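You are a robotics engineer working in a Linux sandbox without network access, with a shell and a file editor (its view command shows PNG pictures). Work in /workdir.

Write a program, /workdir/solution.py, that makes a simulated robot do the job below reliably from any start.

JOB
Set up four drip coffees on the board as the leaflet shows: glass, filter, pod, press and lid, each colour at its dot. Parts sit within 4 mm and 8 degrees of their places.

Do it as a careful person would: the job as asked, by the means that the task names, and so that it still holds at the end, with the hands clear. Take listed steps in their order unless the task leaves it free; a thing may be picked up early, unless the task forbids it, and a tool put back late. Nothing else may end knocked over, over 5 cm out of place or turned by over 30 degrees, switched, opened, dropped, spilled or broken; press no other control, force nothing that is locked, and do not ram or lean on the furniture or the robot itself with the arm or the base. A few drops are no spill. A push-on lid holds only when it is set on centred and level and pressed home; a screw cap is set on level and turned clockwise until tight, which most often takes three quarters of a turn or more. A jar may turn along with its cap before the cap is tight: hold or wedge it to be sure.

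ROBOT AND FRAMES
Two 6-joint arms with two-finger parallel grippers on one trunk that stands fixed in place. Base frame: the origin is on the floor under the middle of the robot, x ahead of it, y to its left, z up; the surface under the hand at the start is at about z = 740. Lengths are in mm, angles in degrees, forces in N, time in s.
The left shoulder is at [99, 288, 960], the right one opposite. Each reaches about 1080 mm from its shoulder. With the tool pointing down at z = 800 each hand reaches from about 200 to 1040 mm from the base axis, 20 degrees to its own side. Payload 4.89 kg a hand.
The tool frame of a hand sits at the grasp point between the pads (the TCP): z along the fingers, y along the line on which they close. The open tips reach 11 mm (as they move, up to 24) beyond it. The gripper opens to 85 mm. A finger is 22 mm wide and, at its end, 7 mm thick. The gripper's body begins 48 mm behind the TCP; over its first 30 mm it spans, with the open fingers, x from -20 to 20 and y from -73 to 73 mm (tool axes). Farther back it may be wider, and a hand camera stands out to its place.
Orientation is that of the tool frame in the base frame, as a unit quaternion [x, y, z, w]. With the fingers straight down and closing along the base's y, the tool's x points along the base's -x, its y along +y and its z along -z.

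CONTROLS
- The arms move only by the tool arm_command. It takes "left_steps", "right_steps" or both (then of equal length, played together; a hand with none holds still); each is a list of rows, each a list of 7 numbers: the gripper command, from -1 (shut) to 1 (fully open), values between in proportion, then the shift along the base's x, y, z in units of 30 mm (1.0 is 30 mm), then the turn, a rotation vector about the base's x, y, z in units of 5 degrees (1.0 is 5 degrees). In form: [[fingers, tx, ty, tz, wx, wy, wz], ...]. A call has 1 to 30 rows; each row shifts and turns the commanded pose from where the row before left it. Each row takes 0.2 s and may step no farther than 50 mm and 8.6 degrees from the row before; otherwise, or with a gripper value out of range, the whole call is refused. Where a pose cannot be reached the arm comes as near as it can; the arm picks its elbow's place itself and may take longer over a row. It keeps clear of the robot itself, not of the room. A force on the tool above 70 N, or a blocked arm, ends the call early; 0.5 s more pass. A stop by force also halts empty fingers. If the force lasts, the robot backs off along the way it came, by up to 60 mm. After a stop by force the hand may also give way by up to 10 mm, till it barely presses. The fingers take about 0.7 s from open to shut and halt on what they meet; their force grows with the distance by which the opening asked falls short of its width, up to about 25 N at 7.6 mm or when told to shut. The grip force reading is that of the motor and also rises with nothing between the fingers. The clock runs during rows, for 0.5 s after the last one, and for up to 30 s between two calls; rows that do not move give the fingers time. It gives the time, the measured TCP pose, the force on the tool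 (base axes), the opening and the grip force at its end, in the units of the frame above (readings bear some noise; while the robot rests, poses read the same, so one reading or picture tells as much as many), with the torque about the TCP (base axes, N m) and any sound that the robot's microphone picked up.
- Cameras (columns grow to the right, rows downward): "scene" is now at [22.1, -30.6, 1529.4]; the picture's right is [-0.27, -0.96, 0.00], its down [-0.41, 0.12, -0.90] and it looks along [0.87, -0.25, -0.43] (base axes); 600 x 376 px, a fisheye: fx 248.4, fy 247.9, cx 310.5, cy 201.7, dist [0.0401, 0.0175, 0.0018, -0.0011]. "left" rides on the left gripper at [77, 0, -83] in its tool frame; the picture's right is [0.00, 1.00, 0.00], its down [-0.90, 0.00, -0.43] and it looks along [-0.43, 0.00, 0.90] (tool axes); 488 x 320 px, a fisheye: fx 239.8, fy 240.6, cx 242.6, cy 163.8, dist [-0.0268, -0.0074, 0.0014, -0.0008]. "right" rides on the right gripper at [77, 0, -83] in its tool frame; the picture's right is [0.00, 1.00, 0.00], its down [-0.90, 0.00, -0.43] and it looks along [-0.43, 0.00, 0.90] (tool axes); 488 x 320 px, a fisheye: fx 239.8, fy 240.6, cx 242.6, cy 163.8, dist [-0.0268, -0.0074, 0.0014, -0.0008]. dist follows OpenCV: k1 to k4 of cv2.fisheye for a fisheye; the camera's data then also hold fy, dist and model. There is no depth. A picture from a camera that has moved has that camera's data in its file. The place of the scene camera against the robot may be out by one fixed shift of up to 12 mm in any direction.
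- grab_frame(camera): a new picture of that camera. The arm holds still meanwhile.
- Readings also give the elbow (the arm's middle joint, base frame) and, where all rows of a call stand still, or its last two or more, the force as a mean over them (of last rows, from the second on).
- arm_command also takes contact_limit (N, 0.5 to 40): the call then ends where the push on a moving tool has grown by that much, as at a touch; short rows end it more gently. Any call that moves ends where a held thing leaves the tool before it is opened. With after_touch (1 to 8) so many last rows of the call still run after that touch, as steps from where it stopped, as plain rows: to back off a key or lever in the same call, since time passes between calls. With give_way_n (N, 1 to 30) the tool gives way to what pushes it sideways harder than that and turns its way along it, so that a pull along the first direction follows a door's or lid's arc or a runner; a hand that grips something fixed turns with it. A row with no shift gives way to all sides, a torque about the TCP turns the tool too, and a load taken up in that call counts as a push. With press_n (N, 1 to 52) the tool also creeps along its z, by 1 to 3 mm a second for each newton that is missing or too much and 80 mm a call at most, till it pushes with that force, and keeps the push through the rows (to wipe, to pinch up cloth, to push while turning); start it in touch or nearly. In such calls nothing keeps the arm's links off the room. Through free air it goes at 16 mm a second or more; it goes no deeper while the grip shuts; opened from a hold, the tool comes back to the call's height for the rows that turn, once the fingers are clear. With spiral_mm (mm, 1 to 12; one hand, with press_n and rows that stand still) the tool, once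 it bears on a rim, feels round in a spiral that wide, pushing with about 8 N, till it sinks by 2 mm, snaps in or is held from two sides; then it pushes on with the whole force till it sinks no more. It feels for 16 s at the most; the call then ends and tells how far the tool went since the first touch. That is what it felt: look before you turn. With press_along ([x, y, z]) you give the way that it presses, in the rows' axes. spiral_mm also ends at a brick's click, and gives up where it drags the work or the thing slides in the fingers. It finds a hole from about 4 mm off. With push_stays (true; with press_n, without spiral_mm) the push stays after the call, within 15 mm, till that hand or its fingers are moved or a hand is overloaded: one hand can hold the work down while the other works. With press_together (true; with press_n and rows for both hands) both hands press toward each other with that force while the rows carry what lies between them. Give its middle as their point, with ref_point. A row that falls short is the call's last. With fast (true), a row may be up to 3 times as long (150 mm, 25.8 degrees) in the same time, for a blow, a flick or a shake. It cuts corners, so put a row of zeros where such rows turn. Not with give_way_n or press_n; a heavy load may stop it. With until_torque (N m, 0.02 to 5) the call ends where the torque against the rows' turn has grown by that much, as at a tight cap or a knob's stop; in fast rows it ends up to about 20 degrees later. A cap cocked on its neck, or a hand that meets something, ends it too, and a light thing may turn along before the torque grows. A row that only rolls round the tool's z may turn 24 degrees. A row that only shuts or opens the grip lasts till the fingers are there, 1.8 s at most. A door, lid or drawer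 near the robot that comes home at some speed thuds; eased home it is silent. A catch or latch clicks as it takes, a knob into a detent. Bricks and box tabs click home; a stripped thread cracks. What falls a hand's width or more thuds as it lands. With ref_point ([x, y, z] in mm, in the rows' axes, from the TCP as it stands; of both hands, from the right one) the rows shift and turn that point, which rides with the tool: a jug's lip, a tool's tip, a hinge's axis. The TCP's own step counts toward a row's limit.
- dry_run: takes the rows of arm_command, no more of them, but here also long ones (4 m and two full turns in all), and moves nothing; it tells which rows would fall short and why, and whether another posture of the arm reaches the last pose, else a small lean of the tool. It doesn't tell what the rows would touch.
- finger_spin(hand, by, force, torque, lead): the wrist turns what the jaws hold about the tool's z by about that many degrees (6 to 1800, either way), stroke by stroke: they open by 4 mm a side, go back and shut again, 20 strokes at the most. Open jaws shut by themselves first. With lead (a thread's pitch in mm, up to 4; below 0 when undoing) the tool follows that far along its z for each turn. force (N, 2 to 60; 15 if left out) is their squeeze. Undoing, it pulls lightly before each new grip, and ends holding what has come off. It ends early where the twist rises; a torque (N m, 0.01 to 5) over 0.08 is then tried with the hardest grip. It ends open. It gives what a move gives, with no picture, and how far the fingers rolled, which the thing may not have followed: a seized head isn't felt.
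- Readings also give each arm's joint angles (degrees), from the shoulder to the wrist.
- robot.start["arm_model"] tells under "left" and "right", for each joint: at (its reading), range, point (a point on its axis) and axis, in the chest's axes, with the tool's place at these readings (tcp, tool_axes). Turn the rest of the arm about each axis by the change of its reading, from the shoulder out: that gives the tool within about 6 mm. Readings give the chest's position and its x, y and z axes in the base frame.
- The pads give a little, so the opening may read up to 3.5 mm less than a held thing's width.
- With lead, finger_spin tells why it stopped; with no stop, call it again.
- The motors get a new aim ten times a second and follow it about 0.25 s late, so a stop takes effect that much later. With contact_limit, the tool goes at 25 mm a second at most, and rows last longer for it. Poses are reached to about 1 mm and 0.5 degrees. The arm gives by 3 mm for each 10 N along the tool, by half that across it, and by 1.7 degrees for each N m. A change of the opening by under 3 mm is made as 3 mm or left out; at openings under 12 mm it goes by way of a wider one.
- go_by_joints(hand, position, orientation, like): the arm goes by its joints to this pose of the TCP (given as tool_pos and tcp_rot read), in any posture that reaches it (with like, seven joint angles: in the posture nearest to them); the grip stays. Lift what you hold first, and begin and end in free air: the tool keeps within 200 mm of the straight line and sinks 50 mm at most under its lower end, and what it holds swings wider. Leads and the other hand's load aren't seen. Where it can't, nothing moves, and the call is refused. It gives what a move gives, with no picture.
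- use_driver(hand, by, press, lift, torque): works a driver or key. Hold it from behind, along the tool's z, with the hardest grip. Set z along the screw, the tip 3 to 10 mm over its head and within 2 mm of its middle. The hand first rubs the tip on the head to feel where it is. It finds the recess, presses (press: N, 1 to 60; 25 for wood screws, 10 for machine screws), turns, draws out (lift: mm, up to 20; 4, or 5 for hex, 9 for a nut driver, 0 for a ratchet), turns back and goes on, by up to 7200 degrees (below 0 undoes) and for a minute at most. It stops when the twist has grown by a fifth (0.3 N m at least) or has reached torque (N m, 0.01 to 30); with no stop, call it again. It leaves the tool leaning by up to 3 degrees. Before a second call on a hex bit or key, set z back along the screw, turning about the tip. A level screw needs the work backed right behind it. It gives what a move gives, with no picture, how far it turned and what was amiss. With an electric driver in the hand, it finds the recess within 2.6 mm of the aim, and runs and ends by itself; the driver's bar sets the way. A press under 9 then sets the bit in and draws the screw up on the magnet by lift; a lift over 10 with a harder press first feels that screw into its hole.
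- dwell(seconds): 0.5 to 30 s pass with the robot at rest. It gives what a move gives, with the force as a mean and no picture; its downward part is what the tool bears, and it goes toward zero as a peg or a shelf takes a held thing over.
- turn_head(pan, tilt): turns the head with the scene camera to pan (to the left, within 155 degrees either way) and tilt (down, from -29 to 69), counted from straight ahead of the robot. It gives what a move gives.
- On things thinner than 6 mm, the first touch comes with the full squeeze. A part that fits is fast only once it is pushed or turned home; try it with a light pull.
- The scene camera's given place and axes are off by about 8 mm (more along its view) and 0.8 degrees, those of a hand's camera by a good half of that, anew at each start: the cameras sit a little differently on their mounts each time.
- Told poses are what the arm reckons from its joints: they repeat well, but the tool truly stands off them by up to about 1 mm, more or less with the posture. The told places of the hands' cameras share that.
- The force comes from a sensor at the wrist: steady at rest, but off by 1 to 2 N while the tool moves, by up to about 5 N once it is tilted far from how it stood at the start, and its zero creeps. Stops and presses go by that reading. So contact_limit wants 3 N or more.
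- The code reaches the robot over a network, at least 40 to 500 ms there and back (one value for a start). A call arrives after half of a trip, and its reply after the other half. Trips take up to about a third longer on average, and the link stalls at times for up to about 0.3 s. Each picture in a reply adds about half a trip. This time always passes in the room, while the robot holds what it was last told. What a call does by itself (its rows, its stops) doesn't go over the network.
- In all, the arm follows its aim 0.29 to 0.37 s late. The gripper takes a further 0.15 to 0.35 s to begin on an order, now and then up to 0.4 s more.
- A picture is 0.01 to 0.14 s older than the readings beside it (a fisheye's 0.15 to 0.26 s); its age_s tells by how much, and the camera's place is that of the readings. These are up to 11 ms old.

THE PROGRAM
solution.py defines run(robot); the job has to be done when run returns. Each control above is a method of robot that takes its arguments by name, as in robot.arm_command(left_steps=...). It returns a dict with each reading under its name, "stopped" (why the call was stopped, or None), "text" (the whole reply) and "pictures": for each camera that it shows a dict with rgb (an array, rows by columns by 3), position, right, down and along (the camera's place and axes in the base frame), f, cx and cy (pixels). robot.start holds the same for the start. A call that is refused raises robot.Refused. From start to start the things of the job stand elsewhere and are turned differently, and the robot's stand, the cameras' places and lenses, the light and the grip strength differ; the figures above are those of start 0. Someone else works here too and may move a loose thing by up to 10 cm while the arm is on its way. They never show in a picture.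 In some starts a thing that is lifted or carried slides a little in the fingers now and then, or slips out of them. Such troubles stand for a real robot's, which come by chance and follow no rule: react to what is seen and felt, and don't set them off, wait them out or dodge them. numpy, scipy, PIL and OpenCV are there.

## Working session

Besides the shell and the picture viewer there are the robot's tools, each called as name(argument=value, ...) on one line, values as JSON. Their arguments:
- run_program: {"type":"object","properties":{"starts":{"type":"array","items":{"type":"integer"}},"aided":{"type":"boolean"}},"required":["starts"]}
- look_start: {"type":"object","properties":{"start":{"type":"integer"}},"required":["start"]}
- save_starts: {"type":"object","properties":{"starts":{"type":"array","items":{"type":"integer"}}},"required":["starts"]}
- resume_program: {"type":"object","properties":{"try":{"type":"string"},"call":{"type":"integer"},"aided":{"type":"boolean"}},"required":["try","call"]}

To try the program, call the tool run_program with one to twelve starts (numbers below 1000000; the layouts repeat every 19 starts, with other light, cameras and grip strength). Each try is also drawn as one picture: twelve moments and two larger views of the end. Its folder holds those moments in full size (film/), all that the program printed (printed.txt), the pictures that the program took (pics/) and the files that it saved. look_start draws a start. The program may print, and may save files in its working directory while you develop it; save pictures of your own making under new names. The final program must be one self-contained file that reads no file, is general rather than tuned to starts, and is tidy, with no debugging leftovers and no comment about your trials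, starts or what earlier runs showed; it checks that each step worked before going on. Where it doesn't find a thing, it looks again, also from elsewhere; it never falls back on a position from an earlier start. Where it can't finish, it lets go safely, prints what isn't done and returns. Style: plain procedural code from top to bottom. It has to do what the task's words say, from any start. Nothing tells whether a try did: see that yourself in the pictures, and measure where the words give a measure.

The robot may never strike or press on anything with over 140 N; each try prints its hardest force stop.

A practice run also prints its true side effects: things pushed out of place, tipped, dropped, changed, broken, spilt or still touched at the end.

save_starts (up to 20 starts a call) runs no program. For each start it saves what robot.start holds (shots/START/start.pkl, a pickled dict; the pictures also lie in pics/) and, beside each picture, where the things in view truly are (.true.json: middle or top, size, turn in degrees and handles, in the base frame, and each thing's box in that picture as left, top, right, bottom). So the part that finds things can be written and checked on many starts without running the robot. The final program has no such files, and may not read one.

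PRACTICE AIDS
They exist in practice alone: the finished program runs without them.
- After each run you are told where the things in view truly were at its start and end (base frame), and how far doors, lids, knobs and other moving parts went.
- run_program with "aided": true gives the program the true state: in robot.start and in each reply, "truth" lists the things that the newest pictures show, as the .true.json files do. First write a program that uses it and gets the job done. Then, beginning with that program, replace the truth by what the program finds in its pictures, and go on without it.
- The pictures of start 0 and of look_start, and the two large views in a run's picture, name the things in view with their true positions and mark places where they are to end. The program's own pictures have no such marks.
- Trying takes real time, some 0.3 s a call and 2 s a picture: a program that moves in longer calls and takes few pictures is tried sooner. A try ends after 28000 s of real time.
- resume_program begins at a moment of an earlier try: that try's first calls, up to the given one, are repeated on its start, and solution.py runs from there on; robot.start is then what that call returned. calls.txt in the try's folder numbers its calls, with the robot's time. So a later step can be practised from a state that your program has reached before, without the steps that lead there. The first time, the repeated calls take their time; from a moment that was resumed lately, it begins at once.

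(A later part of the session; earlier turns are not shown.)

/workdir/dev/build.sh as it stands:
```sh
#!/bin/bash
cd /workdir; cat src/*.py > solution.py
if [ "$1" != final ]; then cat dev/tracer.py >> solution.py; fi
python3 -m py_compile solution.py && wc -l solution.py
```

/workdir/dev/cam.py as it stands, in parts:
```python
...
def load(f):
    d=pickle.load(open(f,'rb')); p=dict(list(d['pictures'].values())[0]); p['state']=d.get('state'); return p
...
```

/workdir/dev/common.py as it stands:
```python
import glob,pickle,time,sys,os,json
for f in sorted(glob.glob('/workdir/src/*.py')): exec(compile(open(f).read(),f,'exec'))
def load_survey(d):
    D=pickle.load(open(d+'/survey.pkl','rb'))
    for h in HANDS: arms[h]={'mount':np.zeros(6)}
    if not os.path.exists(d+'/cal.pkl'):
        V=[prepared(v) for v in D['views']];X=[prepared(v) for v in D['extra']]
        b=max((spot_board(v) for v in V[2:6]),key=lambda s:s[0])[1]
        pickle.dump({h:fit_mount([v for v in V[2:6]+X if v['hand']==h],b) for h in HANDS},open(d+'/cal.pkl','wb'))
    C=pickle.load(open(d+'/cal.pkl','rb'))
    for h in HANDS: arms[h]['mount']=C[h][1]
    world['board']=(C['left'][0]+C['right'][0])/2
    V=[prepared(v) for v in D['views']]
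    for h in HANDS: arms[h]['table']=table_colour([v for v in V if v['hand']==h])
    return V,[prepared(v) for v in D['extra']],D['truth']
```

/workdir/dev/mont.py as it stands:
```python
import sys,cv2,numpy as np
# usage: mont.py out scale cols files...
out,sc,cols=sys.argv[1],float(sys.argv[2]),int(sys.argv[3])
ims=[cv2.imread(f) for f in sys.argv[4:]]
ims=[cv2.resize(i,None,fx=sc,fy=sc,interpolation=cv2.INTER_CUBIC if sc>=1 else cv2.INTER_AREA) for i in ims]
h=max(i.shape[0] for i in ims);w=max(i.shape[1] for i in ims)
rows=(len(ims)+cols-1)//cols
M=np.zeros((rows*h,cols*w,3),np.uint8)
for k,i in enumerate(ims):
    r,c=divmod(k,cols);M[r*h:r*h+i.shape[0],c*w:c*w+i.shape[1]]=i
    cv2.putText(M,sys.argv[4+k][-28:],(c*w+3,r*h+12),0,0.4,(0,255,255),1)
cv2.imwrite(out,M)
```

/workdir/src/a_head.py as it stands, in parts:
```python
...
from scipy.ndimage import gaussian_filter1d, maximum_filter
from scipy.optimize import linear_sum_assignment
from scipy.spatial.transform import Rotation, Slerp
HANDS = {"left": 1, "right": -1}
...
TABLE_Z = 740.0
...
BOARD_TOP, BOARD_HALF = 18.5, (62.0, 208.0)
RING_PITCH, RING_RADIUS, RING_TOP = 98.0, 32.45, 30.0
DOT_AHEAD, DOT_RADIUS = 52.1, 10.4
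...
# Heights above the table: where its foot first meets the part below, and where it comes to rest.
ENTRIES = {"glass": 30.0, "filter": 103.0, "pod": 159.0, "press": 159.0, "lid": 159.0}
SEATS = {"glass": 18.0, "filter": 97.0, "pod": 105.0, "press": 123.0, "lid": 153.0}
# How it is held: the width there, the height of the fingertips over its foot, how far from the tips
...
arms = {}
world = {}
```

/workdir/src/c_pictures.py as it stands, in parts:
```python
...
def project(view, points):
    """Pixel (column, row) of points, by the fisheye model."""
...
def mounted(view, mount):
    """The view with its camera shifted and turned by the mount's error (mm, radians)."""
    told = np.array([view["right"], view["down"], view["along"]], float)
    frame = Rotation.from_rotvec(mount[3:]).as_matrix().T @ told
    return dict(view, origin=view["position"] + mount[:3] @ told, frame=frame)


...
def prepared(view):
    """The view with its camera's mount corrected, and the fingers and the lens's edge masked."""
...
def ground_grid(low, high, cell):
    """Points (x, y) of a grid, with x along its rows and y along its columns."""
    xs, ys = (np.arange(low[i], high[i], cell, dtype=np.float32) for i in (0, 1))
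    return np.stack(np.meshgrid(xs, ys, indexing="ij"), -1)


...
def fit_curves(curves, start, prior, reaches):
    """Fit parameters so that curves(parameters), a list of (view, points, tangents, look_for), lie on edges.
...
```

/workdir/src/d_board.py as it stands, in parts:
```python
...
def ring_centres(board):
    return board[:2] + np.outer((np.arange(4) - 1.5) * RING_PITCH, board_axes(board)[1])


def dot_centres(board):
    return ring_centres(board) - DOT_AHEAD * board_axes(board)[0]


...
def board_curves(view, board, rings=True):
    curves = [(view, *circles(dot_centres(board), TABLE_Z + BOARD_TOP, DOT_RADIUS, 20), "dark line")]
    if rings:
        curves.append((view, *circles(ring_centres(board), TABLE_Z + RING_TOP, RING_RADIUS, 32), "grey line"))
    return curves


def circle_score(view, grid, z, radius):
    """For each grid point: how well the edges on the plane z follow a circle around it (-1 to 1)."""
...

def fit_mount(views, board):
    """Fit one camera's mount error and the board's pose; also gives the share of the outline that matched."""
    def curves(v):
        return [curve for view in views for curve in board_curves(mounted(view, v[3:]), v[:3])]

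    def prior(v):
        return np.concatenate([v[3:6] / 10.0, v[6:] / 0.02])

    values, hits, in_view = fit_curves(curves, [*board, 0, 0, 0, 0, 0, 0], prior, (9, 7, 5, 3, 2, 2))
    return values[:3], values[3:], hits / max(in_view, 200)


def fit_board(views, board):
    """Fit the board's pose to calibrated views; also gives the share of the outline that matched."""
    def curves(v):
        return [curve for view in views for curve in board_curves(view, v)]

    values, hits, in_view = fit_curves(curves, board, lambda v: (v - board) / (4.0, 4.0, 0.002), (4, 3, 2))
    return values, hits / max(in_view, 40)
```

```bash
cd /workdir; grep -v standing_parts runs/007_start106/log.txt | tail -62 | cut -c1-230; cat runs/*/texts.txt | head -40
```

```text
 look view48 look_from 
   #49 t87 l n4 at[570.0,169.6,967.4] o85.0 F[0.100,-0.700,-0.500] r n4 at[570.4,-169.4,967.0] o85.0 F[-0.200,0.100,0.500] 
 look view50 look_from filter[606, 175, 771]
 look view51 look_from 
survey  -> None
next_carry (glass (0 1 2 3)) -> {cost:1.50 hand:left part:{kind:glass colour:plain foot:[734.0,400.0,740.0] score:0.31} take:yl(7,0.0) put:yl(-22,0.0) slot:3}
  #52 t106 r n9 at[380.4,-518.4,1041.1] o85.0 F[-0.300,-0.100,-0.400] 
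> take ( left {kind:glass colour:plain foot:[734.0,400.0,740.0] score:0.31} yl(7,0.0))
   #53 t108 l n7 at[735.6,399.9,887.8] o82.3 F[-1.100,-0.100,0.000] 
 look view54 take glass[745, 406, 783]
 fit_part (view54 glass [734.0,400.0,740.0] [0.000,0.000,1.000] (5 5 0 0 0 0) (7 4 3 2)) -> ([740.4,398.3,740.0] [0.000,0.000,1.000] 0.86)
   #55 t109 l n1 at[742.0,398.1,862.7] o82.3 F[-0.200,-0.100,0.400] 
   #56 t112 l n11 at[742.0,398.4,813.4] o82.3 F[-0.100,-0.100,0.200] G 
   #57 t114 l n1 at[742.0,398.4,813.7] o59.3 F[-0.400,-0.100,0.700] 
take  -> {kind:glass foot:[1.6,0.0,73.7] axis:[0.000,-0.000,-1.000]}
> put ( left {kind:glass colour:plain foot:[740.4,398.3,740.0] score:0.31} {kind:glass foot:[1.6,0.0,73.7] axis:[0.000,-0.000,-1.000]} yl(-22,0.0) 3)
   #58 t116 l n4 at[741.6,398.4,922.7] o59.3 F[0.4,0.2,-2.0] 
   #59 t119 l n9 at[657.4,41.9,922.1] o59.3 F[0.000,-0.400,-1.200] 
 look view60 put glass[661, 40, 891]
 fit_part (view60 glass [656.0,42.6,848.4] [-0.001,-0.002,1.000] (4 1 4 0 5 0) (14 10 6 4 3) yl(-22,-0.0)) -> ([651.2,36.3,854.4] [-0.027,0.009,1.000] 0.66)
  fit_board ((view60) [656.1,-104.3,0.0]) -> ([649.7,-107.5,0.0] 0.87)
 find_target (view60 {kind:glass foot:[3.5,-7.7,67.7] axis:[0.029,0.000,-1.000]} 3) -> [647.2,39.5]
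    #61 t120 l n1 at[656.1,44.0,916.5] o59.3 F[0.4,-0.8,-1.7] 
    #62 t121 l n2 at[656.4,43.8,847.4] o59.3 F[0.000,-0.200,-1.000] 
    #63 t122 l n1 at[655.6,45.4,844.5] o59.3 F[-0.100,0.200,-0.800] 
    #64 t123 l n11 at[655.5,45.4,844.5] o59.3 F[-0.200,-0.300,0.800] G STOP stopped in row 3 (left hand): the force on the tool changed by as much as was asked; the commanded pose now lies on the row's line, as far along as the to
 lower ( left {kind:glass foot:[3.5,-7.7,67.7] axis:[0.029,0.000,-1.000]} yl(-22,0.0) [647.2,39.5] 770.00 758.00) -> 776.98
   #65 t125 l n3 at[655.2,45.4,914.4] o59.3 F[0.0,-0.1,-1.7] 
   #66 t126 l n1 at[660.3,48.2,914.6] o59.3 F[-0.2,0.0,-2.1] 
 look view67 put glass[665, 47, 884]
 fit_part (view67 glass [653.9,42.6,846.9] [-0.023,0.008,1.000] (4 1 4 0 5 0) (14 10 6 4 3) yl(-22,-0.2)) -> ([654.3,42.8,848.1] [-0.031,0.012,0.999] 0.69)
  fit_board ((view67) [656.1,-104.3,0.0]) -> ([650.6,-107.3,0.0] 0.83)
 find_target (view67 {kind:glass foot:[3.1,-7.4,66.5] axis:[0.038,0.000,-0.999]} 3) -> [648.1,39.6]
    #68 t127 l n1 at[656.3,44.7,913.1] o59.3 F[0.0,-0.5,-1.9] 
    #69 t128 l n2 at[655.5,44.8,844.3] o59.3 F[-0.100,-0.700,-1.400] 
    #70 t129 l n1 at[656.7,43.2,840.9] o59.3 F[-0.900,-0.100,-0.800] 
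    #71 t131 l n11 at[656.1,44.0,834.2] o59.3 F[0.000,-0.300,-1.400] G STOP stopped in row 6 (left hand): the force on the tool changed by as much as was asked; the commanded pose now lies on the row's line, as far along as the to
 lower ( left {kind:glass foot:[3.1,-7.4,66.5] axis:[0.038,0.000,-0.999]} yl(-22,0.0) [648.1,39.6] 770.00 758.00) -> 767.88
   #72 t132 l n3 at[656.5,43.3,913.2] o59.3 F[-0.4,-0.3,-2.1] 
   #73 t134 l n1 at[660.6,48.0,913.4] o59.3 F[-0.3,-0.9,-1.9] 
 look view74 put glass[663, 48, 883]tilt3
 fit_part (view74 glass [654.9,42.5,846.9] [-0.035,0.012,0.999] (4 1 4 0 5 0) (14 10 6 4 3) yl(-22,-0.0)) -> ([650.8,44.1,845.3] [0.025,-0.013,1.000] 0.77)
  fit_board ((view74) [656.1,-104.3,0.0]) -> ([650.9,-107.1,0.0] 0.82)
 find_target (view74 {kind:glass foot:[7.5,-7.5,68.1] axis:[-0.028,0.000,-1.000]} 3) -> [648.3,39.8]
    #75 t135 l n1 at[656.9,44.4,915.0] o59.3 F[0.200,-0.200,-1.500] 
    #76 t136 l n2 at[657.0,44.4,846.2] o59.3 F[-0.600,-0.200,-1.500] 
    #77 t137 l n1 at[656.5,44.6,844.2] o59.3 F[-0.300,0.300,1.400] 
    #78 t138 l n11 at[656.5,44.6,844.2] o59.3 F[0.100,-0.200,1.100] G STOP stopped in row 3 (left hand): the force on the tool changed by as much as was asked; the commanded pose now lies on the row's line, as far along as the too
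 lower ( left {kind:glass foot:[7.5,-7.5,68.1] axis:[-0.028,0.000,-1.000]} yl(-22,0.0) [648.3,39.8] 770.00 758.00) -> 775.89
   #79 t140 l n3 at[656.1,44.7,914.7] o59.3 F[-0.2,-0.2,-1.6] 
   #80 t141 l n1 at[663.8,46.6,915.3] o58.9 F[-0.4,0.0,-1.6] 
 look view81 put glass[665, 46, 884]tilt3
 fit_part (view81 glass [653.8,42.6,847.2] [0.028,-0.011,1.000] (4 1 4 0 5 0) (14 10 6 4 3) yl(-22,-0.1)) -> ([653.7,42.4,846.1] [0.018,-0.007,1.000] 0.72)
  fit_board ((view81) [656.1,-104.3,0.0]) -> ([650.1,-107.2,0.0] 0.85)
 find_target (view81 {kind:glass foot:[7.6,-7.7,69.2] axis:[-0.017,0.000,-1.000]} 3) -> [647.6,39.7]
    #82 t142 l n1 at[655.7,44.3,916.1] o58.9 F[0.0,-0.1,-2.0] 
    #83 t143 l n2 at[656.4,44.6,847.2] o58.9 F[0.000,-0.200,-1.400] 
    #84 t144 l n1 at[655.9,43.8,843.8] o58.9 F[-0.100,0.400,-0.700] 
    #85 t146 l n11 at[655.7,44.6,833.6] o58.9 F[-0.400,0.100,0.600] G STOP stopped in row 9 (left hand): the force on the tool changed by as much as was asked; the commanded pose now lies on the row's line, as far along as the too
 lower ( left {kind:glass foot:[7.6,-7.7,69.2] axis:[-0.017,0.000,-1.000]} yl(-22,0.0) [647.6,39.7] 770.00 758.00) -> 764.28
put  -> False
END clock 146 cpu 45 stacks [0, 0, 0, 0]cat: 'runs/*/texts.txt': No such file or directory
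```

```bash
cd /workdir; head -34 runs/007_start106/log.txt | cut -c1-260; grep -h -m1 STOP runs/007_start106/log.txt; grep -h fit_mount runs/007*/log.txt | sed 's/.*->//'
```

```text
  #1 t2 l n4 at[576.3,170.5,972.5] o85.0 F[0.200,-0.300,0.300] r n4 at[576.8,-169.3,971.6] o85.0 F[-0.400,-0.400,0.500] 
look view2 look_from filter[606, 175, 771]
look view3 look_from 
  #4 t5 l n4 at[737.3,170.1,972.1] o85.0 F[-0.500,-0.600,0.500] r n4 at[736.1,-169.9,971.9] o85.0 F[-0.900,-0.200,-0.400] 
look view5 look_from 
look view6 look_from 
  #7 t11 r n12 at[379.2,-520.2,1040.8] o85.0 F[0.300,0.000,0.000] 
  #8 t14 l n13 at[623.4,-96.3,937.2] o85.0 F[0.000,0.100,-0.100] 
look view9 find_board 
  #10 t19 l n19 at[653.0,-37.3,937.2] o85.0 F[-0.200,-0.700,0.200] 
look view11 find_board 
fit_mount ((view2 view5 view9 view11) [654.9,-112.8,0.0]) -> ([658.1,-108.5,0.0] [-1.8,-8.6,-3.8,-0.0,0.0,-0.0] 0.79)
  #12 t23 l n14 at[380.1,519.4,1040.6] o85.0 F[-0.200,-1.100,0.100] 
  #13 t26 r n13 at[623.8,-128.4,937.1] o85.0 F[0.500,-0.200,0.200] 
look view14 find_board 
  #15 t31 r n19 at[652.2,-188.3,937.8] o85.0 F[-0.400,0.200,-0.300] 
look view16 find_board 
fit_mount ((view3 view6 view14 view16) [654.9,-112.8,0.0]) -> ([654.1,-100.2,-0.0] [-1.5,1.5,-5.8,-0.0,0.0,0.0] 1.00)
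> survey ( (view2 view3 view5 view6 view9 view11 view14 view16))
   #17 t35 r n10 at[381.0,-518.4,1040.9] o85.0 F[0.000,0.000,0.100] 
   #18 t37 l n5 at[570.3,459.2,966.0] o85.0 F[0.500,0.200,-0.200] r n5 at[570.5,-458.8,966.3] o85.0 F[0.200,-0.200,0.700] 
 look view19 look_from pod[617, 431, 749]
 look view20 look_from 
   #21 t39 l n4 at[738.0,459.5,972.6] o85.0 F[-0.200,-0.200,0.100] r n4 at[738.3,-459.0,972.5] o85.0 F[-0.400,-0.200,-0.400] 
 look view22 look_from glass[745, 406, 783]
 look view23 look_from 
   #24 t40 l n2 at[819.8,459.1,990.3] o85.0 F[0.000,0.100,-0.200] r n2 at[819.6,-458.4,990.5] o85.0 F[-0.600,0.200,0.700] 
 look view25 look_from 
 look view26 look_from glass[861, -465, 783]
   #27 t43 l n7 at[819.3,169.3,989.9] o85.0 F[0.500,0.200,0.100] r n7 at[819.2,-168.5,990.3] o85.0 F[0.600,0.100,0.900] 
 look view28 look_from 
 look view29 look_from 
 standing_parts ((view2 view3 view5 view6 view9 view11 view14 view16 view19 view20 view22 view23 view25 view26 view28 view29) (380.00 -750.00) (1150.00 750.00)) -> ({kind:filter colour:green foot:[690.0,-392.0,740.0] score:0.87} {kind:filter colour:red foot:[5
survey  -> None
    #64 t123 l n11 at[655.5,45.4,844.5] o59.3 F[-0.200,-0.300,0.800] G STOP stopped in row 3 (left hand): the force on the tool changed by as much as was asked; the commanded pose now lies on the row's line, as far along as the tool got
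 ([753.8,49.5,0.0] [3.5,-1.1,6.2,0.0,0.0,-0.0] 0.99)
 ([753.5,49.3,0.0] [1.1,-5.6,-0.6,-0.0,0.0,0.0] 0.97)
 ([658.1,-108.5,0.0] [-1.8,-8.6,-3.8,-0.0,0.0,-0.0] 0.79)
 ([654.1,-100.2,-0.0] [-1.5,1.5,-5.8,-0.0,0.0,0.0] 1.00)
 ([652.8,-0.3,-0.0] [4.1,6.5,7.1,-0.0,0.0,-0.0] 1.00)
 ([652.4,-2.7,0.0] [-2.4,-0.2,-5.3,0.0,0.0,-0.0] 0.77)
 ([652.5,49.5,-0.0] [-3.5,-0.1,0.4,-0.0,0.0,0.0] 0.97)
 ([651.8,50.4,0.0] [2.0,2.0,-0.3,-0.0,-0.0,-0.0] 0.99)
```

```bash
cd /workdir; grep -A28 '^> take' runs/007_start105/log.txt | cut -c1-200; python3 dev/mont.py view/a.png 1.5 2 $(ls runs/007_start105/pics/*.png | tail -5 | head -2)
```

```text
> take ( left {kind:glass colour:plain foot:[970.0,448.0,740.0] score:0.58} yl(7,18.0))
   #31 t74 l n7 at[968.9,447.1,889.9] o82.5 F[-0.200,0.200,-0.300] 
 look view32 take glass[969, 448, 783]
 fit_part (view32 glass [970.0,448.0,740.0] [0.000,0.000,1.000] (5 5 0 0 0 0) (7 4 3 2)) -> ([969.2,447.6,740.0] [0.000,0.000,1.000] 0.96)
   #33 t77 l n1 at[967.7,446.8,864.0] o82.5 F[-0.300,0.100,-0.200] 
   #34 t80 l n11 at[967.8,447.1,815.2] o82.5 F[-0.400,0.200,0.400] G 
   #35 t82 l n1 at[967.7,447.1,815.3] o58.5 F[0.8,0.3,2.2] 
take  -> {kind:glass foot:[22.1,0.0,72.0] axis:[-0.313,0.000,-0.950]}
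> put ( left {kind:glass colour:plain foot:[969.2,447.6,740.0] score:0.58} {kind:glass foot:[22.1,0.0,72.0] axis:[-0.313,0.000,-0.950]} yl(-7,18.0) 3)
   #36 t84 l n4 at[968.4,446.9,922.9] o57.9 F[-0.700,-0.200,-1.400] 
   #37 t86 l n8 at[727.4,198.3,922.6] o57.9 F[-0.3,-0.3,-1.6] 
 look view38 put glass[728, 199, 888]tilt2
 fit_part (view38 glass [728.7,198.5,847.3] [0.004,-0.005,1.000] (4 1 4 0 5 0) (14 10 6 4 3) yl(-7,18.0)) -> ([727.7,198.7,849.7] [-0.003,-0.004,1.000] 0.78)
  fit_board ((view38) [753.7,49.4,0.0]) -> ([753.9,48.5,0.0] 0.99)
 find_target (view38 {kind:glass foot:[22.2,0.1,69.4] axis:[-0.306,0.000,-0.952]} 3) -> [753.4,195.5]
    #39 t88 l n1 at[753.3,193.8,920.5] o57.9 F[-0.8,0.0,-1.8] 
    #40 t89 l n2 at[752.8,194.1,851.2] o57.9 F[-0.400,0.200,-1.100] 
    #41 t90 l n1 at[753.7,195.2,848.2] o57.9 F[-0.100,0.100,-1.300] 
    #42 t92 l n11 at[753.3,195.4,835.3] o57.9 F[-0.800,0.400,0.600] G STOP stopped in row 10 (left hand): the force on the tool changed by as much as was asked; the commanded pose now lies on the row'
 lower ( left {kind:glass foot:[22.2,0.1,69.4] axis:[-0.306,0.000,-0.952]} yl(-7,18.0) [753.4,195.5] 770.00 758.00) -> 762.39
   #43 t94 l n3 at[752.9,195.5,920.4] o57.9 F[-0.500,0.300,-1.400] 
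   #44 t95 l n1 at[728.3,200.0,919.8] o57.9 F[-0.100,0.100,-1.500] 
 look view45 put glass[729, 200, 886]tilt1
 fit_part (view45 glass [728.8,199.7,846.9] [-0.005,0.005,1.000] (4 1 4 0 5 0) (14 10 6 4 3) yl(-8,18.1)) -> ([727.8,199.5,846.9] [0.003,0.004,1.000] 0.82)
  fit_board ((view45) [753.7,49.4,0.0]) -> ([753.8,49.0,0.0] 1.00)
 find_target (view45 {kind:glass foot:[23.1,-0.3,69.2] axis:[-0.313,-0.000,-0.950]} 3) -> [753.3,196.0]
    #46 t96 l n1 at[753.8,195.9,919.8] o57.9 F[-0.5,0.2,-1.7] 
    #47 t97 l n2 at[754.0,195.9,851.1] o57.9 F[-0.700,0.000,-1.400] 
    #48 t98 l n1 at[753.7,197.1,848.3] o57.9 F[-0.100,0.000,-1.300] 
```

View /workdir/view/a.png

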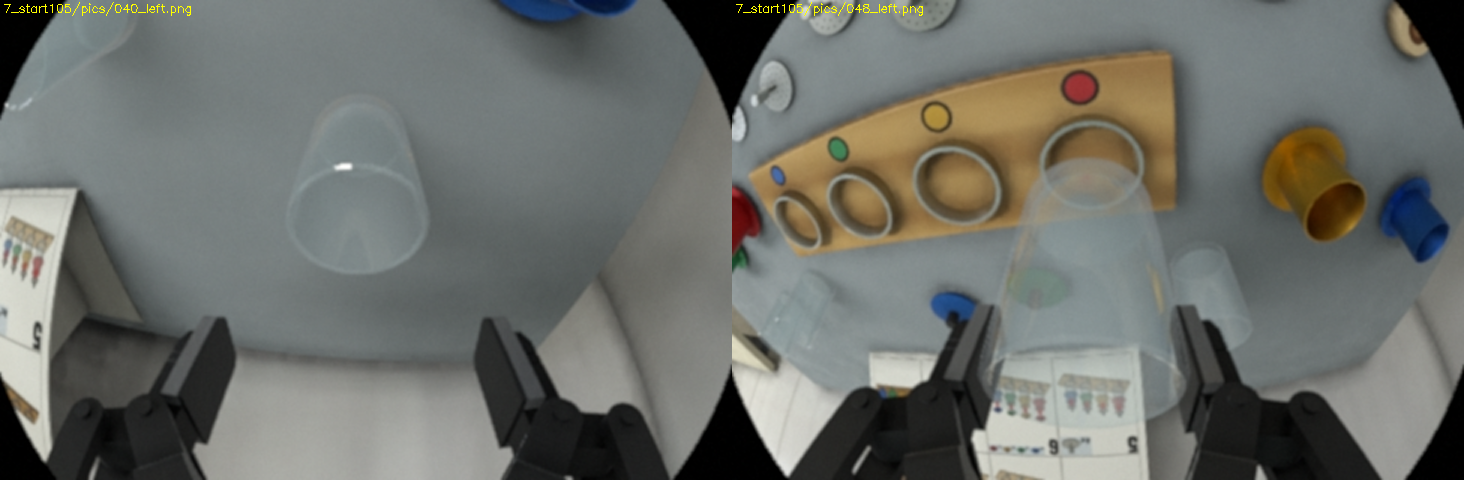

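```bash
cd /workdir; python3 - <<'EOF'
s=open('/workdir/src/d_board.py').read()
a=s.index("def fit_mount"); b=s.index("def fit_board")
s=s[:a]+'''def board_marks(board):
    """The middles of the four dots and of the four rings' tops."""
    return np.column_stack([np.vstack([dot_centres(board), ring_centres(board)]),
                            TABLE_Z + np.repeat([BOARD_TOP, RING_TOP], 4)])


def spot_marks(view, board):
    """The pixels at which the board's marks show, given its rough pose, and how sure each of them is."""
    pixels, sure = [], []
    for mark, radius in zip(board_marks(board), np.repeat([DOT_RADIUS, RING_RADIUS], 4)):
        grid = ground_grid(mark[:2] - 70.0, mark[:2] + 70.0, 1.0)
        score = circle_score(view, grid, mark[2], radius) * (np.linalg.norm(grid - mark[:2], axis=2) < 30.0)
        pixels.append(project(view, np.append(grid[np.unravel_index(score.argmax(), score.shape)], mark[2])))
        sure.append(score.max() > 0.55)
    return np.array(pixels), np.array(sure)


def fit_mount(views, board):
    """Fit the board's pose and one camera's mount error; also gives the share of the outline that matched."""
    def prior(v):
        return np.concatenate([v[3:6] / 10.0, v[6:] / 0.02])

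    def misses(v):
        return np.concatenate([((project(mounted(view, v[3:]), board_marks(v[:3])) - pixels)[sure]).ravel()
                               for view, (pixels, sure) in zip(views, marks)] + [2.0 * prior(v)])

    def curves(v):
        return [curve for view in views for curve in board_curves(mounted(view, v[3:]), v[:3])]

    marks = [spot_marks(view, board) for view in views]
    rough = least_squares(misses, [*board, 0, 0, 0, 0, 0, 0], loss="soft_l1", x_scale="jac").x
    values, hits, in_view = fit_curves(curves, rough, prior, (3, 3, 2, 2))
    return values[:3], values[3:], hits / max(in_view, 200)


'''+s[b:]
open('/workdir/src/d_board.py','w').write(s)
s=open('/workdir/src/a_head.py').read()
s=s.replace("import linear_sum_assignment","import least_squares, linear_sum_assignment").replace('SEATS = {"glass": 18.0, "filter": 97.0, "pod": 105.0, "press": 123.0, "lid": 153.0}','SEATS = {"glass": 18.5, "filter": 97.5, "pod": 105.5, "press": 123.5, "lid": 153.5}').replace('"filter": 103.0, "pod": 159.0, "press": 159.0, "lid": 159.0','"filter": 103.5, "pod": 159.5, "press": 159.5, "lid": 159.5')
open('/workdir/src/a_head.py','w').write(s)
EOF
cat >> dev/common.py <<'EOF'
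NM={'coffee glass':'glass','drip filter':'filter','coffee pod':'pod','filter press':'press','filter lid':'lid'}
def load_view(f):
    D=pickle.load(open(f,'rb'))
    arms.clear();arms.update(D['arms']);world.clear();world.update(D['world'])
    D['view']=prepared(D['view']); return D
EOF
cat > /tmp/t.py <<'EOF'
exec(open('/workdir/dev/common.py').read())
np.set_printoptions(precision=2,suppress=True)
for n in range(105,109):
    fs=sorted(glob.glob('runs/007_start%d/v*.pkl'%n))[:8]
    D=[pickle.load(open(f,'rb')) for f in fs]
    for h in HANDS: arms[h]={'mount':np.zeros(6)}
    V=[prepared(d['view']) for d in D]; b=D[4]['world']['board']
    for h in HANDS:
        own=[v for v in V if v['hand']==h]; t=time.time()
        r=fit_mount(own,b); print(n,h,r[0],r[1][:3],np.degrees(r[1][3:]),round(r[2],3),[int(spot_marks(v,b)[1].sum()) for v in own],round(time.time()-t,1))
EOF
python3 /tmp/t.py
```

```text
105 left [753.84  49.48   0.  ] [ 3.45 -1.09  6.21] [ 0.07  0.1  -0.11] 0.989 [7, 8, 7, 6] 0.6
105 right [753.47  49.34   0.  ] [ 1.13 -5.56 -0.62] [-0.44  0.08  0.04] 0.974 [4, 8, 7, 6] 0.7
106 left [ 652.96 -100.53    0.  ] [ 8.25  1.38 -1.11] [0.45 0.52 0.11] 0.999 [8, 5, 7, 6] 0.7
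106 right [ 654.12 -100.19   -0.  ] [-1.47  1.5  -5.76] [-0.12  0.34  0.54] 1.0 [8, 8, 8, 6] 0.6
107 left [652.79  -0.34  -0.  ] [4.12 6.53 7.1 ] [-0.44  0.52 -0.04] 1.0 [8, 6, 6, 6] 0.6
107 right [653.88  -0.65  -0.  ] [-0.06 -4.59 -5.91] [-0.41  0.65 -0.2 ] 0.992 [8, 8, 7, 6] 0.6
108 left [652.47  49.51  -0.  ] [-3.54 -0.1   0.44] [-0.22  0.23  0.19] 0.972 [8, 8, 7, 6] 0.5
108 right [651.84  50.35   0.  ] [ 2.02  1.98 -0.27] [-0.06 -0.2  -0.42] 0.993 [8, 6, 7, 6] 0.5
```

```bash
cd /workdir; dev/build.sh; cat >> solution.py <<'EOF'
_refit = refit_load
def refit_load(view, load):
    return _refit(view, dict(load))
EOF
cat > dev/summ.py <<'EOF'
import sys,re,glob
for d in sys.argv[1:]:
    L=open(d+'/log.txt').read()
    print(d,L.strip().split('\n')[-1][:120],'| surveys',L.count('> survey'),'takes',L.count('> take'),'lowers',L.count('lower ('),'odd stops',[m[:70] for m in re.findall(r'STOP (.*)',L) if 'as much as was asked' not in m])
EOF
```

```text
1075 solution.py
```

run_program(starts=[105,106,107,108,109,110], aided=true)

```text
start 105: the program ran to its end; ended at 762 s after 434 calls; force stops 0; side effects: none; picture: runs/008_start105/film.png
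truly, at the start (base frame, mm): coffee glass middle [883.0, 281.0, 783.0], turned 170.0 degrees; drip filter middle [726.0, -243.0, 771.0], turned -180.0 degrees; coffee pod middle [644.0, 460.0, 749.0], turned 53.0 degrees; filter press middle [617.0, 107.0, 756.0], turned -166.0 degrees; filter lid middle [615.0, -358.0, 754.0], turned -83.0 degrees; coffee glass middle [863.0, -178.0, 783.0], turned 55.0 degrees; drip filter middle [783.0, 368.0, 771.0], turned 173.0 degrees; coffee pod middle [557.0, 398.0, 749.0], turned -166.0 degrees; filter press middle [587.0, 31.0, 756.0], turned -102.0 degrees; filter lid middle [614.0, -263.0, 754.0], turned -103.0 degrees; coffee glass middle [969.0, 448.0, 783.0], turned 165.0 degrees; drip filter middle [773.0, -357.0, 771.0], turned -59.0 degrees; coffee pod middle [618.0, 318.0, 749.0], turned 173.0 degrees; filter press middle [623.0, -61.0, 756.0], turned 18.0 degrees; filter lid middle [892.0, 123.0, 754.0], turned -92.0 degrees; coffee glass middle [900.0, -289.0, 783.0], turned 142.0 degrees
truly, at the end (base frame, mm): coffee glass middle [753.0, 99.0, 801.0], turned 132.0 degrees; drip filter middle [753.0, 196.0, 867.0], turned -142.0 degrees; filter lid middle [754.0, 197.0, 906.0], turned -40.0 degrees; coffee glass middle [752.0, 1.0, 801.0], turned 88.0 degrees; drip filter middle [754.0, 99.0, 867.0], turned 129.0 degrees; filter press middle [755.0, 99.0, 880.0], turned -94.0 degrees; filter lid middle [754.0, 99.0, 906.0], turned -72.0 degrees; coffee glass middle [754.0, 196.0, 801.0], turned 150.0 degrees; drip filter middle [752.0, 1.0, 867.0], turned -21.0 degrees; filter lid middle [751.0, 1.0, 906.0], turned -54.0 degrees; coffee glass middle [753.0, -98.0, 801.0], turned 157.0 degrees;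 drip filter middle [752.0, -97.0, 867.0], turned 158.0 degrees; filter lid middle [753.0, -97.0, 906.0], turned 84.0 degrees

start 106: the program ran to its end; ended at 674 s after 402 calls; force stops 0; side effects: none; picture: runs/008_start106/film.png
truly, at the start (base frame, mm): coffee glass middle [769.0, 114.0, 783.0], turned 22.0 degrees; drip filter middle [571.0, -391.0, 771.0], turned -83.0 degrees; coffee pod middle [617.0, 431.0, 749.0], turned -55.0 degrees; filter press middle [475.0, -29.0, 756.0], turned 84.0 degrees; filter lid middle [537.0, -512.0, 754.0], turned -4.0 degrees; coffee glass middle [841.0, -287.0, 783.0], turned 86.0 degrees; drip filter middle [606.0, 175.0, 771.0], turned -91.0 degrees; coffee pod middle [572.0, 318.0, 749.0], turned -30.0 degrees; filter press middle [467.0, -140.0, 756.0], turned -93.0 degrees; filter lid middle [476.0, -380.0, 754.0], turned 174.0 degrees; coffee glass middle [745.0, 406.0, 783.0], turned 44.0 degrees; drip filter middle [690.0, -393.0, 771.0], turned -87.0 degrees; coffee pod middle [488.0, 242.0, 749.0], turned 167.0 degrees; filter press middle [486.0, -216.0, 756.0], turned -142.0 degrees; filter lid middle [785.0, -20.0, 754.0], turned 86.0 degrees; coffee glass middle [861.0, -465.0, 783.0], turned 124.0 degrees
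truly, at the end (base frame, mm): coffee glass middle [652.0, -51.0, 801.0], turned -1.0 degrees; drip filter middle [653.0, 47.0, 867.0], turned -38.0 degrees; coffee pod middle [654.0, 47.0, 854.0], turned -109.0 degrees; filter press middle [653.0, 47.0, 880.0], turned 84.0 degrees; filter lid middle [653.0, 47.0, 906.0], turned 56.0 degrees; coffee glass middle [652.0, -148.0, 801.0], turned 101.0 degrees; drip filter middle [652.0, -51.0, 867.0], turned -107.0 degrees; filter press middle [653.0, -51.0, 880.0], turned -83.0 degrees; filter lid middle [652.0, -51.0, 906.0], turned -148.0 degrees; coffee glass middle [653.0, 47.0, 801.0], turned 14.0 degrees; drip filter middle [652.0, -148.0, 867.0], turned -49.0 degrees; coffee pod middle [652.0, -148.0, 854.0], turned 129.0 degrees; filter press middle [651.0, -149.0, 880.0], turned -133.0 degrees; filter lid middle [653.0, -148.0, 906.0], turned 56.0 degrees; coffee glass middle [653.0, -247.0, 801.0], turned 166.0 degrees; drip filter middle [652.0, -247.0, 867.0], turned -53.0 degrees

start 107: the program ran to its end; ended at 696 s after 377 calls; force stops 0; side effects: none; picture: runs/008_start107/film.png
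truly, at the start (base frame, mm): coffee glass middle [833.0, 244.0, 783.0], turned 162.0 degrees; drip filter middle [687.0, -274.0, 771.0], turned -81.0 degrees; coffee pod middle [516.0, 409.0, 749.0], turned -1.0 degrees; filter press middle [505.0, 49.0, 756.0], turned -67.0 degrees; filter lid middle [546.0, -529.0, 754.0], turned 6.0 degrees; coffee glass middle [811.0, -262.0, 783.0], turned -66.0 degrees; drip filter middle [702.0, 307.0, 771.0], turned -89.0 degrees; coffee pod middle [584.0, 317.0, 749.0], turned 147.0 degrees; filter press middle [520.0, -40.0, 756.0], turned -27.0 degrees; filter lid middle [566.0, -277.0, 754.0], turned 41.0 degrees; coffee glass middle [875.0, 336.0, 783.0], turned -173.0 degrees; drip filter middle [624.0, -383.0, 771.0], turned -96.0 degrees; coffee pod middle [500.0, 273.0, 749.0], turned -97.0 degrees; filter press middle [469.0, -127.0, 756.0], turned -83.0 degrees; filter lid middle [784.0, 43.0, 754.0], turned -32.0 degrees; coffee glass middle [746.0, -486.0, 783.0], turned 143.0 degrees
truly, at the end (base frame, mm): coffee glass middle [654.0, 49.0, 801.0], turned 124.0 degrees; drip filter middle [654.0, 147.0, 867.0], turned -44.0 degrees; filter lid middle [654.0, 146.0, 906.0], turned 74.0 degrees; coffee glass middle [653.0, -49.0, 801.0], turned -29.0 degrees; drip filter middle [653.0, 49.0, 867.0], turned -119.0 degrees; filter lid middle [652.0, 49.0, 906.0], turned 71.0 degrees; coffee glass middle [654.0, 146.0, 801.0], turned 164.0 degrees; drip filter middle [653.0, -50.0, 867.0], turned -58.0 degrees; filter lid middle [652.0, -49.0, 906.0], turned -25.0 degrees; coffee glass middle [654.0, -147.0, 801.0], turned 173.0 degrees; drip filter middle [653.0, -147.0, 867.0], turned -4.0 degrees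; filter lid middle [652.0, -146.0, 906.0], turned -29.0 degrees

start 108: the program ran to its end; ended at 597 s after 375 calls; force stops 0; side effects: none; picture: runs/008_start108/film.png
truly, at the start (base frame, mm): coffee glass middle [776.0, 351.0, 783.0], turned -12.0 degrees; drip filter middle [614.0, -252.0, 771.0], turned -62.0 degrees; coffee pod middle [475.0, 439.0, 749.0], turned -105.0 degrees; filter press middle [507.0, 88.0, 756.0], turned -84.0 degrees; filter lid middle [515.0, -367.0, 754.0], turned -169.0 degrees; coffee glass middle [831.0, -232.0, 783.0], turned -155.0 degrees; drip filter middle [653.0, 353.0, 771.0], turned -100.0 degrees; coffee pod middle [555.0, 369.0, 749.0], turned -96.0 degrees; filter press middle [516.0, 16.0, 756.0], turned -86.0 degrees; filter lid middle [492.0, -274.0, 754.0], turned -64.0 degrees; coffee glass middle [866.0, 415.0, 783.0], turned 115.0 degrees; drip filter middle [691.0, -394.0, 771.0], turned -140.0 degrees; coffee pod middle [486.0, 270.0, 749.0], turned -128.0 degrees; filter press middle [479.0, -86.0, 756.0], turned -88.0 degrees; filter lid middle [791.0, 109.0, 754.0], turned -2.0 degrees; coffee glass middle [828.0, -331.0, 783.0], turned -25.0 degrees
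truly, at the end (base frame, mm): coffee glass middle [652.0, 196.0, 801.0], turned -49.0 degrees; drip filter middle [651.0, 197.0, 867.0], turned -24.0 degrees; filter lid middle [651.0, 198.0, 906.0], turned -125.0 degrees; coffee glass middle [653.0, 2.0, 801.0], turned -147.0 degrees; drip filter middle [652.0, 99.0, 867.0], turned -137.0 degrees; filter lid middle [651.0, 100.0, 906.0], turned -34.0 degrees; coffee glass middle [652.0, 98.0, 801.0], turned 93.0 degrees; drip filter middle [651.0, 1.0, 867.0], turned -102.0 degrees; filter lid middle [650.0, 1.0, 906.0], turned -2.0 degrees; coffee glass middle [652.0, -96.0, 801.0], turned 4.0 degrees; drip filter middle [652.0, -95.0, 867.0], turned 144.0 degrees; filter lid middle [651.0, -96.0, 906.0], turned -178.0 degrees

start 109: the program ran to its end; ended at 108 s after 63 calls; force stops 0; side effects: phin glass3 is still touched; picture: runs/008_start109/film.png
truly, at the start (base frame, mm): coffee glass middle [778.0, 105.0, 783.0], turned -20.0 degrees; drip filter middle [609.0, -411.0, 771.0], turned -97.0 degrees; coffee pod middle [542.0, 324.0, 749.0], turned -80.0 degrees; filter press middle [503.0, -55.0, 756.0], turned 21.0 degrees; filter lid middle [547.0, -507.0, 754.0], turned -172.0 degrees; coffee glass middle [760.0, -393.0, 783.0], turned -101.0 degrees; drip filter middle [661.0, 180.0, 771.0], turned -107.0 degrees; coffee pod middle [565.0, 213.0, 749.0], turned 78.0 degrees; filter press middle [495.0, -128.0, 756.0], turned -90.0 degrees; filter lid middle [491.0, -409.0, 754.0], turned -76.0 degrees; coffee glass middle [910.0, 251.0, 783.0], turned -154.0 degrees; drip filter middle [698.0, -607.0, 771.0], turned -132.0 degrees; coffee pod middle [519.0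, 112.0, 749.0], turned -98.0 degrees; filter press middle [520.0, -203.0, 756.0], turned 119.0 degrees; filter lid middle [770.0, -76.0, 754.0], turned -127.0 degrees; coffee glass middle [853.0, -555.0, 783.0], turned -35.0 degrees
truly, at the end (base frame, mm): coffee glass middle [778.0, 105.0, 783.0], turned -20.0 degrees; drip filter middle [609.0, -411.0, 771.0], turned -97.0 degrees; coffee pod middle [542.0, 324.0, 749.0], turned -80.0 degrees; filter press middle [503.0, -55.0, 756.0], turned 21.0 degrees; filter lid middle [547.0, -507.0, 754.0], turned -172.0 degrees; coffee glass middle [760.0, -393.0, 783.0], turned -101.0 degrees; drip filter middle [661.0, 180.0, 771.0], turned -107.0 degrees; coffee pod middle [565.0, 213.0, 749.0], turned 78.0 degrees; filter press middle [495.0, -128.0, 756.0], turned -90.0 degrees; filter lid middle [491.0, -409.0, 754.0], turned -76.0 degrees; coffee glass middle [651.0, 48.0, 801.0], turned -177.0 degrees; drip filter middle [698.0, -607.0, 771.0], turned -132.0 degrees; coffee pod middle [519.0, 112.0, 749.0], turned -98.0 degrees; filter press middle [520.0, -203.0, 756.0], turned 119.0 degrees; filter lid middle [770.0, -76.0, 754.0], turned -127.0 degrees; coffee glass middle [853.0, -555.0, 783.0], turned -35.0 degrees
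Not done: the step 'glass' and those after it.

start 110: the program ran to its end; ended at 434 s after 236 calls; force stops 0; side effects: none; picture: runs/008_start110/film.png
truly, at the start (base frame, mm): coffee glass middle [813.0, 132.0, 783.0], turned 178.0 degrees; drip filter middle [674.0, -327.0, 771.0], turned -74.0 degrees; coffee pod middle [567.0, 379.0, 749.0], turned -21.0 degrees; filter press middle [518.0, 2.0, 756.0], turned -92.0 degrees; filter lid middle [560.0, -391.0, 754.0], turned -115.0 degrees; coffee glass middle [793.0, -300.0, 783.0], turned 19.0 degrees; drip filter middle [625.0, 223.0, 771.0], turned -80.0 degrees; coffee pod middle [510.0, 268.0, 749.0], turned -119.0 degrees; filter press middle [464.0, -93.0, 756.0], turned -97.0 degrees; filter lid middle [437.0, -315.0, 754.0], turned 27.0 degrees; coffee glass middle [782.0, 254.0, 783.0], turned -37.0 degrees; drip filter middle [676.0, -537.0, 771.0], turned -100.0 degrees; coffee pod middle [457.0, 185.0, 749.0], turned -169.0 degrees; filter press middle [477.0, -172.0, 756.0], turned -83.0 degrees; filter lid middle [804.0, 1.0, 754.0], turned 51.0 degrees; coffee glass middle [908.0, -354.0, 783.0], turned -26.0 degrees
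truly, at the end (base frame, mm): coffee glass middle [652.0, 0.0, 801.0], turned 152.0 degrees; drip filter middle [674.0, -327.0, 771.0], turned -74.0 degrees; coffee pod middle [567.0, 379.0, 749.0], turned -21.0 degrees; filter press middle [518.0, 2.0, 756.0], turned -92.0 degrees; filter lid middle [560.0, -391.0, 754.0], turned -115.0 degrees; coffee glass middle [653.0, -197.0, 801.0], turned 56.0 degrees; drip filter middle [625.0, 223.0, 771.0], turned -80.0 degrees; coffee pod middle [510.0, 268.0, 749.0], turned -119.0 degrees; filter press middle [464.0, -93.0, 756.0], turned -97.0 degrees; filter lid middle [437.0, -315.0, 754.0], turned 27.0 degrees; coffee glass middle [1026.0, 243.0, 769.0], turned 148.0 degrees; drip filter middle [676.0, -537.0, 771.0], turned -100.0 degrees; coffee pod middle [457.0, 185.0, 749.0], turned -169.0 degrees; filter press middle [477.0, -172.0, 756.0], turned -83.0 degrees; filter lid middle [804.0, 1.0, 754.0], turned 51.0 degrees; coffee glass middle [653.0, -100.0, 801.0], turned -11.0 degrees
Not done: the step 'glass' and those after it.
```

```bash
cd /workdir; python3 dev/summ.py runs/008_*; cat runs/008_*/texts.txt 2>/dev/null | cut -c1-300 | head -30; echo; grep -A22 '^> take' runs/008_start109/log.txt | cut -c1-200
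```

```text
runs/008_start105 END clock 762 cpu 64 stacks [5, 5, 5, 5] | surveys 3 takes 22 lowers 20 odd stops ['stopped in row 7 (left hand): the held thing left the tool; the comman']
runs/008_start106 END clock 674 cpu 48 stacks [5, 5, 5, 5] | surveys 2 takes 21 lowers 20 odd stops []
runs/008_start107 END clock 696 cpu 34 stacks [5, 5, 5, 5] | surveys 1 takes 20 lowers 20 odd stops []
runs/008_start108 END clock 597 cpu 30 stacks [5, 5, 5, 5] | surveys 1 takes 20 lowers 20 odd stops []
runs/008_start109 END clock 108 cpu 23 stacks [0, 0, 0, 0] | surveys 1 takes 1 lowers 4 odd stops []
runs/008_start110 END clock 433 cpu 136 stacks [1, 1, 1, 0] | surveys 8 takes 10 lowers 3 odd stops ['stopped in row 4 (left hand): the held thing left the tool; the comman']
#341
clock: 604.8
left_tool_pos: [914.6, 24.7, 944.5]
left_tcp_rot: [0.431, 0.878, -0.089, 0.187]
left_wrist_force: [-0.4, -0.9, 0.5]
left_ft_torque: [0.15, -0.03, 0.02]
left_opening: 0.0
left_gripper_force: 27.5
left_joint angles: [12.8, 58.2, 0.0, 39.2, 116.4, 75.3, -37.0]
left_elbow: [411.0, 333.1, 1184.2]
right_tool_pos: [379.7, -519.6, 1039.2]
right_tcp_rot: [-0.001, 1.0, -0.003, -0.003]
right_wrist_force: [-0.8, -0.2, -0.1]
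right_ft_torque: [0.01, -0.13, -0.01]
right_opening: 85.2
right_gripper_force: 0.1
right_joint angles: [-40.6, -24.9, 0.0, 124.3, 99.4, 90.4, -40.7]
right_elbow: [-70.9, -298.1, 1346.0]
left joints allow a turn about the tool's z of: [130.0, -210.0]
chest position: [-0.0, 0.2, 959.9]
chest axes: [[1.0, 0.0, -0.0001], [0.0, 1.0, 0.0], [0.0001, 0.0, 1.0]]
head pan, tilt: [4.4, 44.2]
stopped in row 7 (left hand): the held thing left the tool; the commanded pose is now the measured one
#69
clock: 143.0
left_tool_pos: [781.8, 252.2, 918.5]
left_tcp_rot: [0.002, 1.0, -0.002, 0.001]
left_wrist_force: [0.3, -0.4, -0.5]
left_ft_torque: [0.05, 0.02, -0.01]
left_opening: 43.6

> take ( left {kind:glass colour:plain foot:[908.0,250.0,740.0] score:0.64} yl(-0,12.0))
   #31 t66 l n4 at[907.6,249.7,889.0] o82.5 F[-0.700,0.400,0.300] 
 look view32 take glass[910, 251, 783]
 fit_part (view32 glass [908.0,250.0,740.0] [0.000,0.000,1.000] (5 5 0 0 0 0) (7 4 3 2)) -> ([909.7,251.9,740.0] [0.000,0.000,1.000] 0.97)
   #33 t68 l n1 at[909.5,251.3,864.7] o82.5 F[0.100,0.400,0.500] 
   #34 t70 l n11 at[909.5,251.4,814.2] o82.5 F[0.300,-0.200,0.600] G 
   #35 t73 l n1 at[909.4,251.3,814.3] o57.5 F[0.200,0.100,0.500] 
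take  -> {kind:glass foot:[15.1,0.0,72.7] axis:[-0.207,0.000,-0.978]}
> put ( left {kind:glass colour:plain foot:[909.7,251.9,740.0] score:0.64} {kind:glass foot:[15.1,0.0,72.7] axis:[-0.207,0.000,-0.978]} yl(-22,12.0) 3)
   #36 t74 l n4 at[909.0,251.3,922.0] o58.0 F[-0.2,0.5,-1.7] 
   #37 t77 l n8 at[638.3,53.1,922.3] o58.0 F[-1.100,0.900,-1.200] 
 look view38 put glass[638, 53, 885]tilt1
 fit_part (view38 glass [638.7,53.0,848.0] [-0.002,0.000,1.000] (4 1 4 0 5 0) (14 10 6 4 3) yl(-22,12.0)) -> ([636.6,54.2,847.9] [-0.023,0.009,1.000] 0.75)
  fit_board ((view38) [652.8,-99.6,-0.0]) -> ([652.5,-99.7,-0.0] 1.00)
 find_target (view38 {kind:glass foot:[15.1,0.0,72.7] axis:[-0.207,0.000,-0.978]} 3) -> [652.7,47.3]
    #39 t78 l n1 at[653.4,46.5,922.1] o58.0 F[-0.3,1.1,-2.1] 
    #40 t79 l n2 at[653.4,46.4,854.0] o58.0 F[-0.600,0.800,-0.500] 
    #41 t80 l n1 at[652.1,47.9,850.2] o58.0 F[-0.200,0.500,-1.100] 
    #42 t83 l n11 at[652.5,47.6,838.3] o58.0 F[0.500,0.100,0.900] G STOP stopped in row 9 (left hand): the force on the tool changed by as much as was asked; the commanded pose now lies on the row's l
 lower ( left {kind:glass foot:[15.1,0.0,72.7] axis:[-0.207,0.000,-0.978]} yl(-22,12.0) [652.7,47.3] 770.00 758.50) -> 764.00
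   #43 t84 l n3 at[652.0,47.5,922.0] o58.0 F[-1.0,0.5,-1.9] 
   #44 t85 l n1 at[637.1,53.5,921.7] o58.0 F[0.6,0.5,-1.8] 
 look view45 put glass[636, 54, 884]tilt1
```

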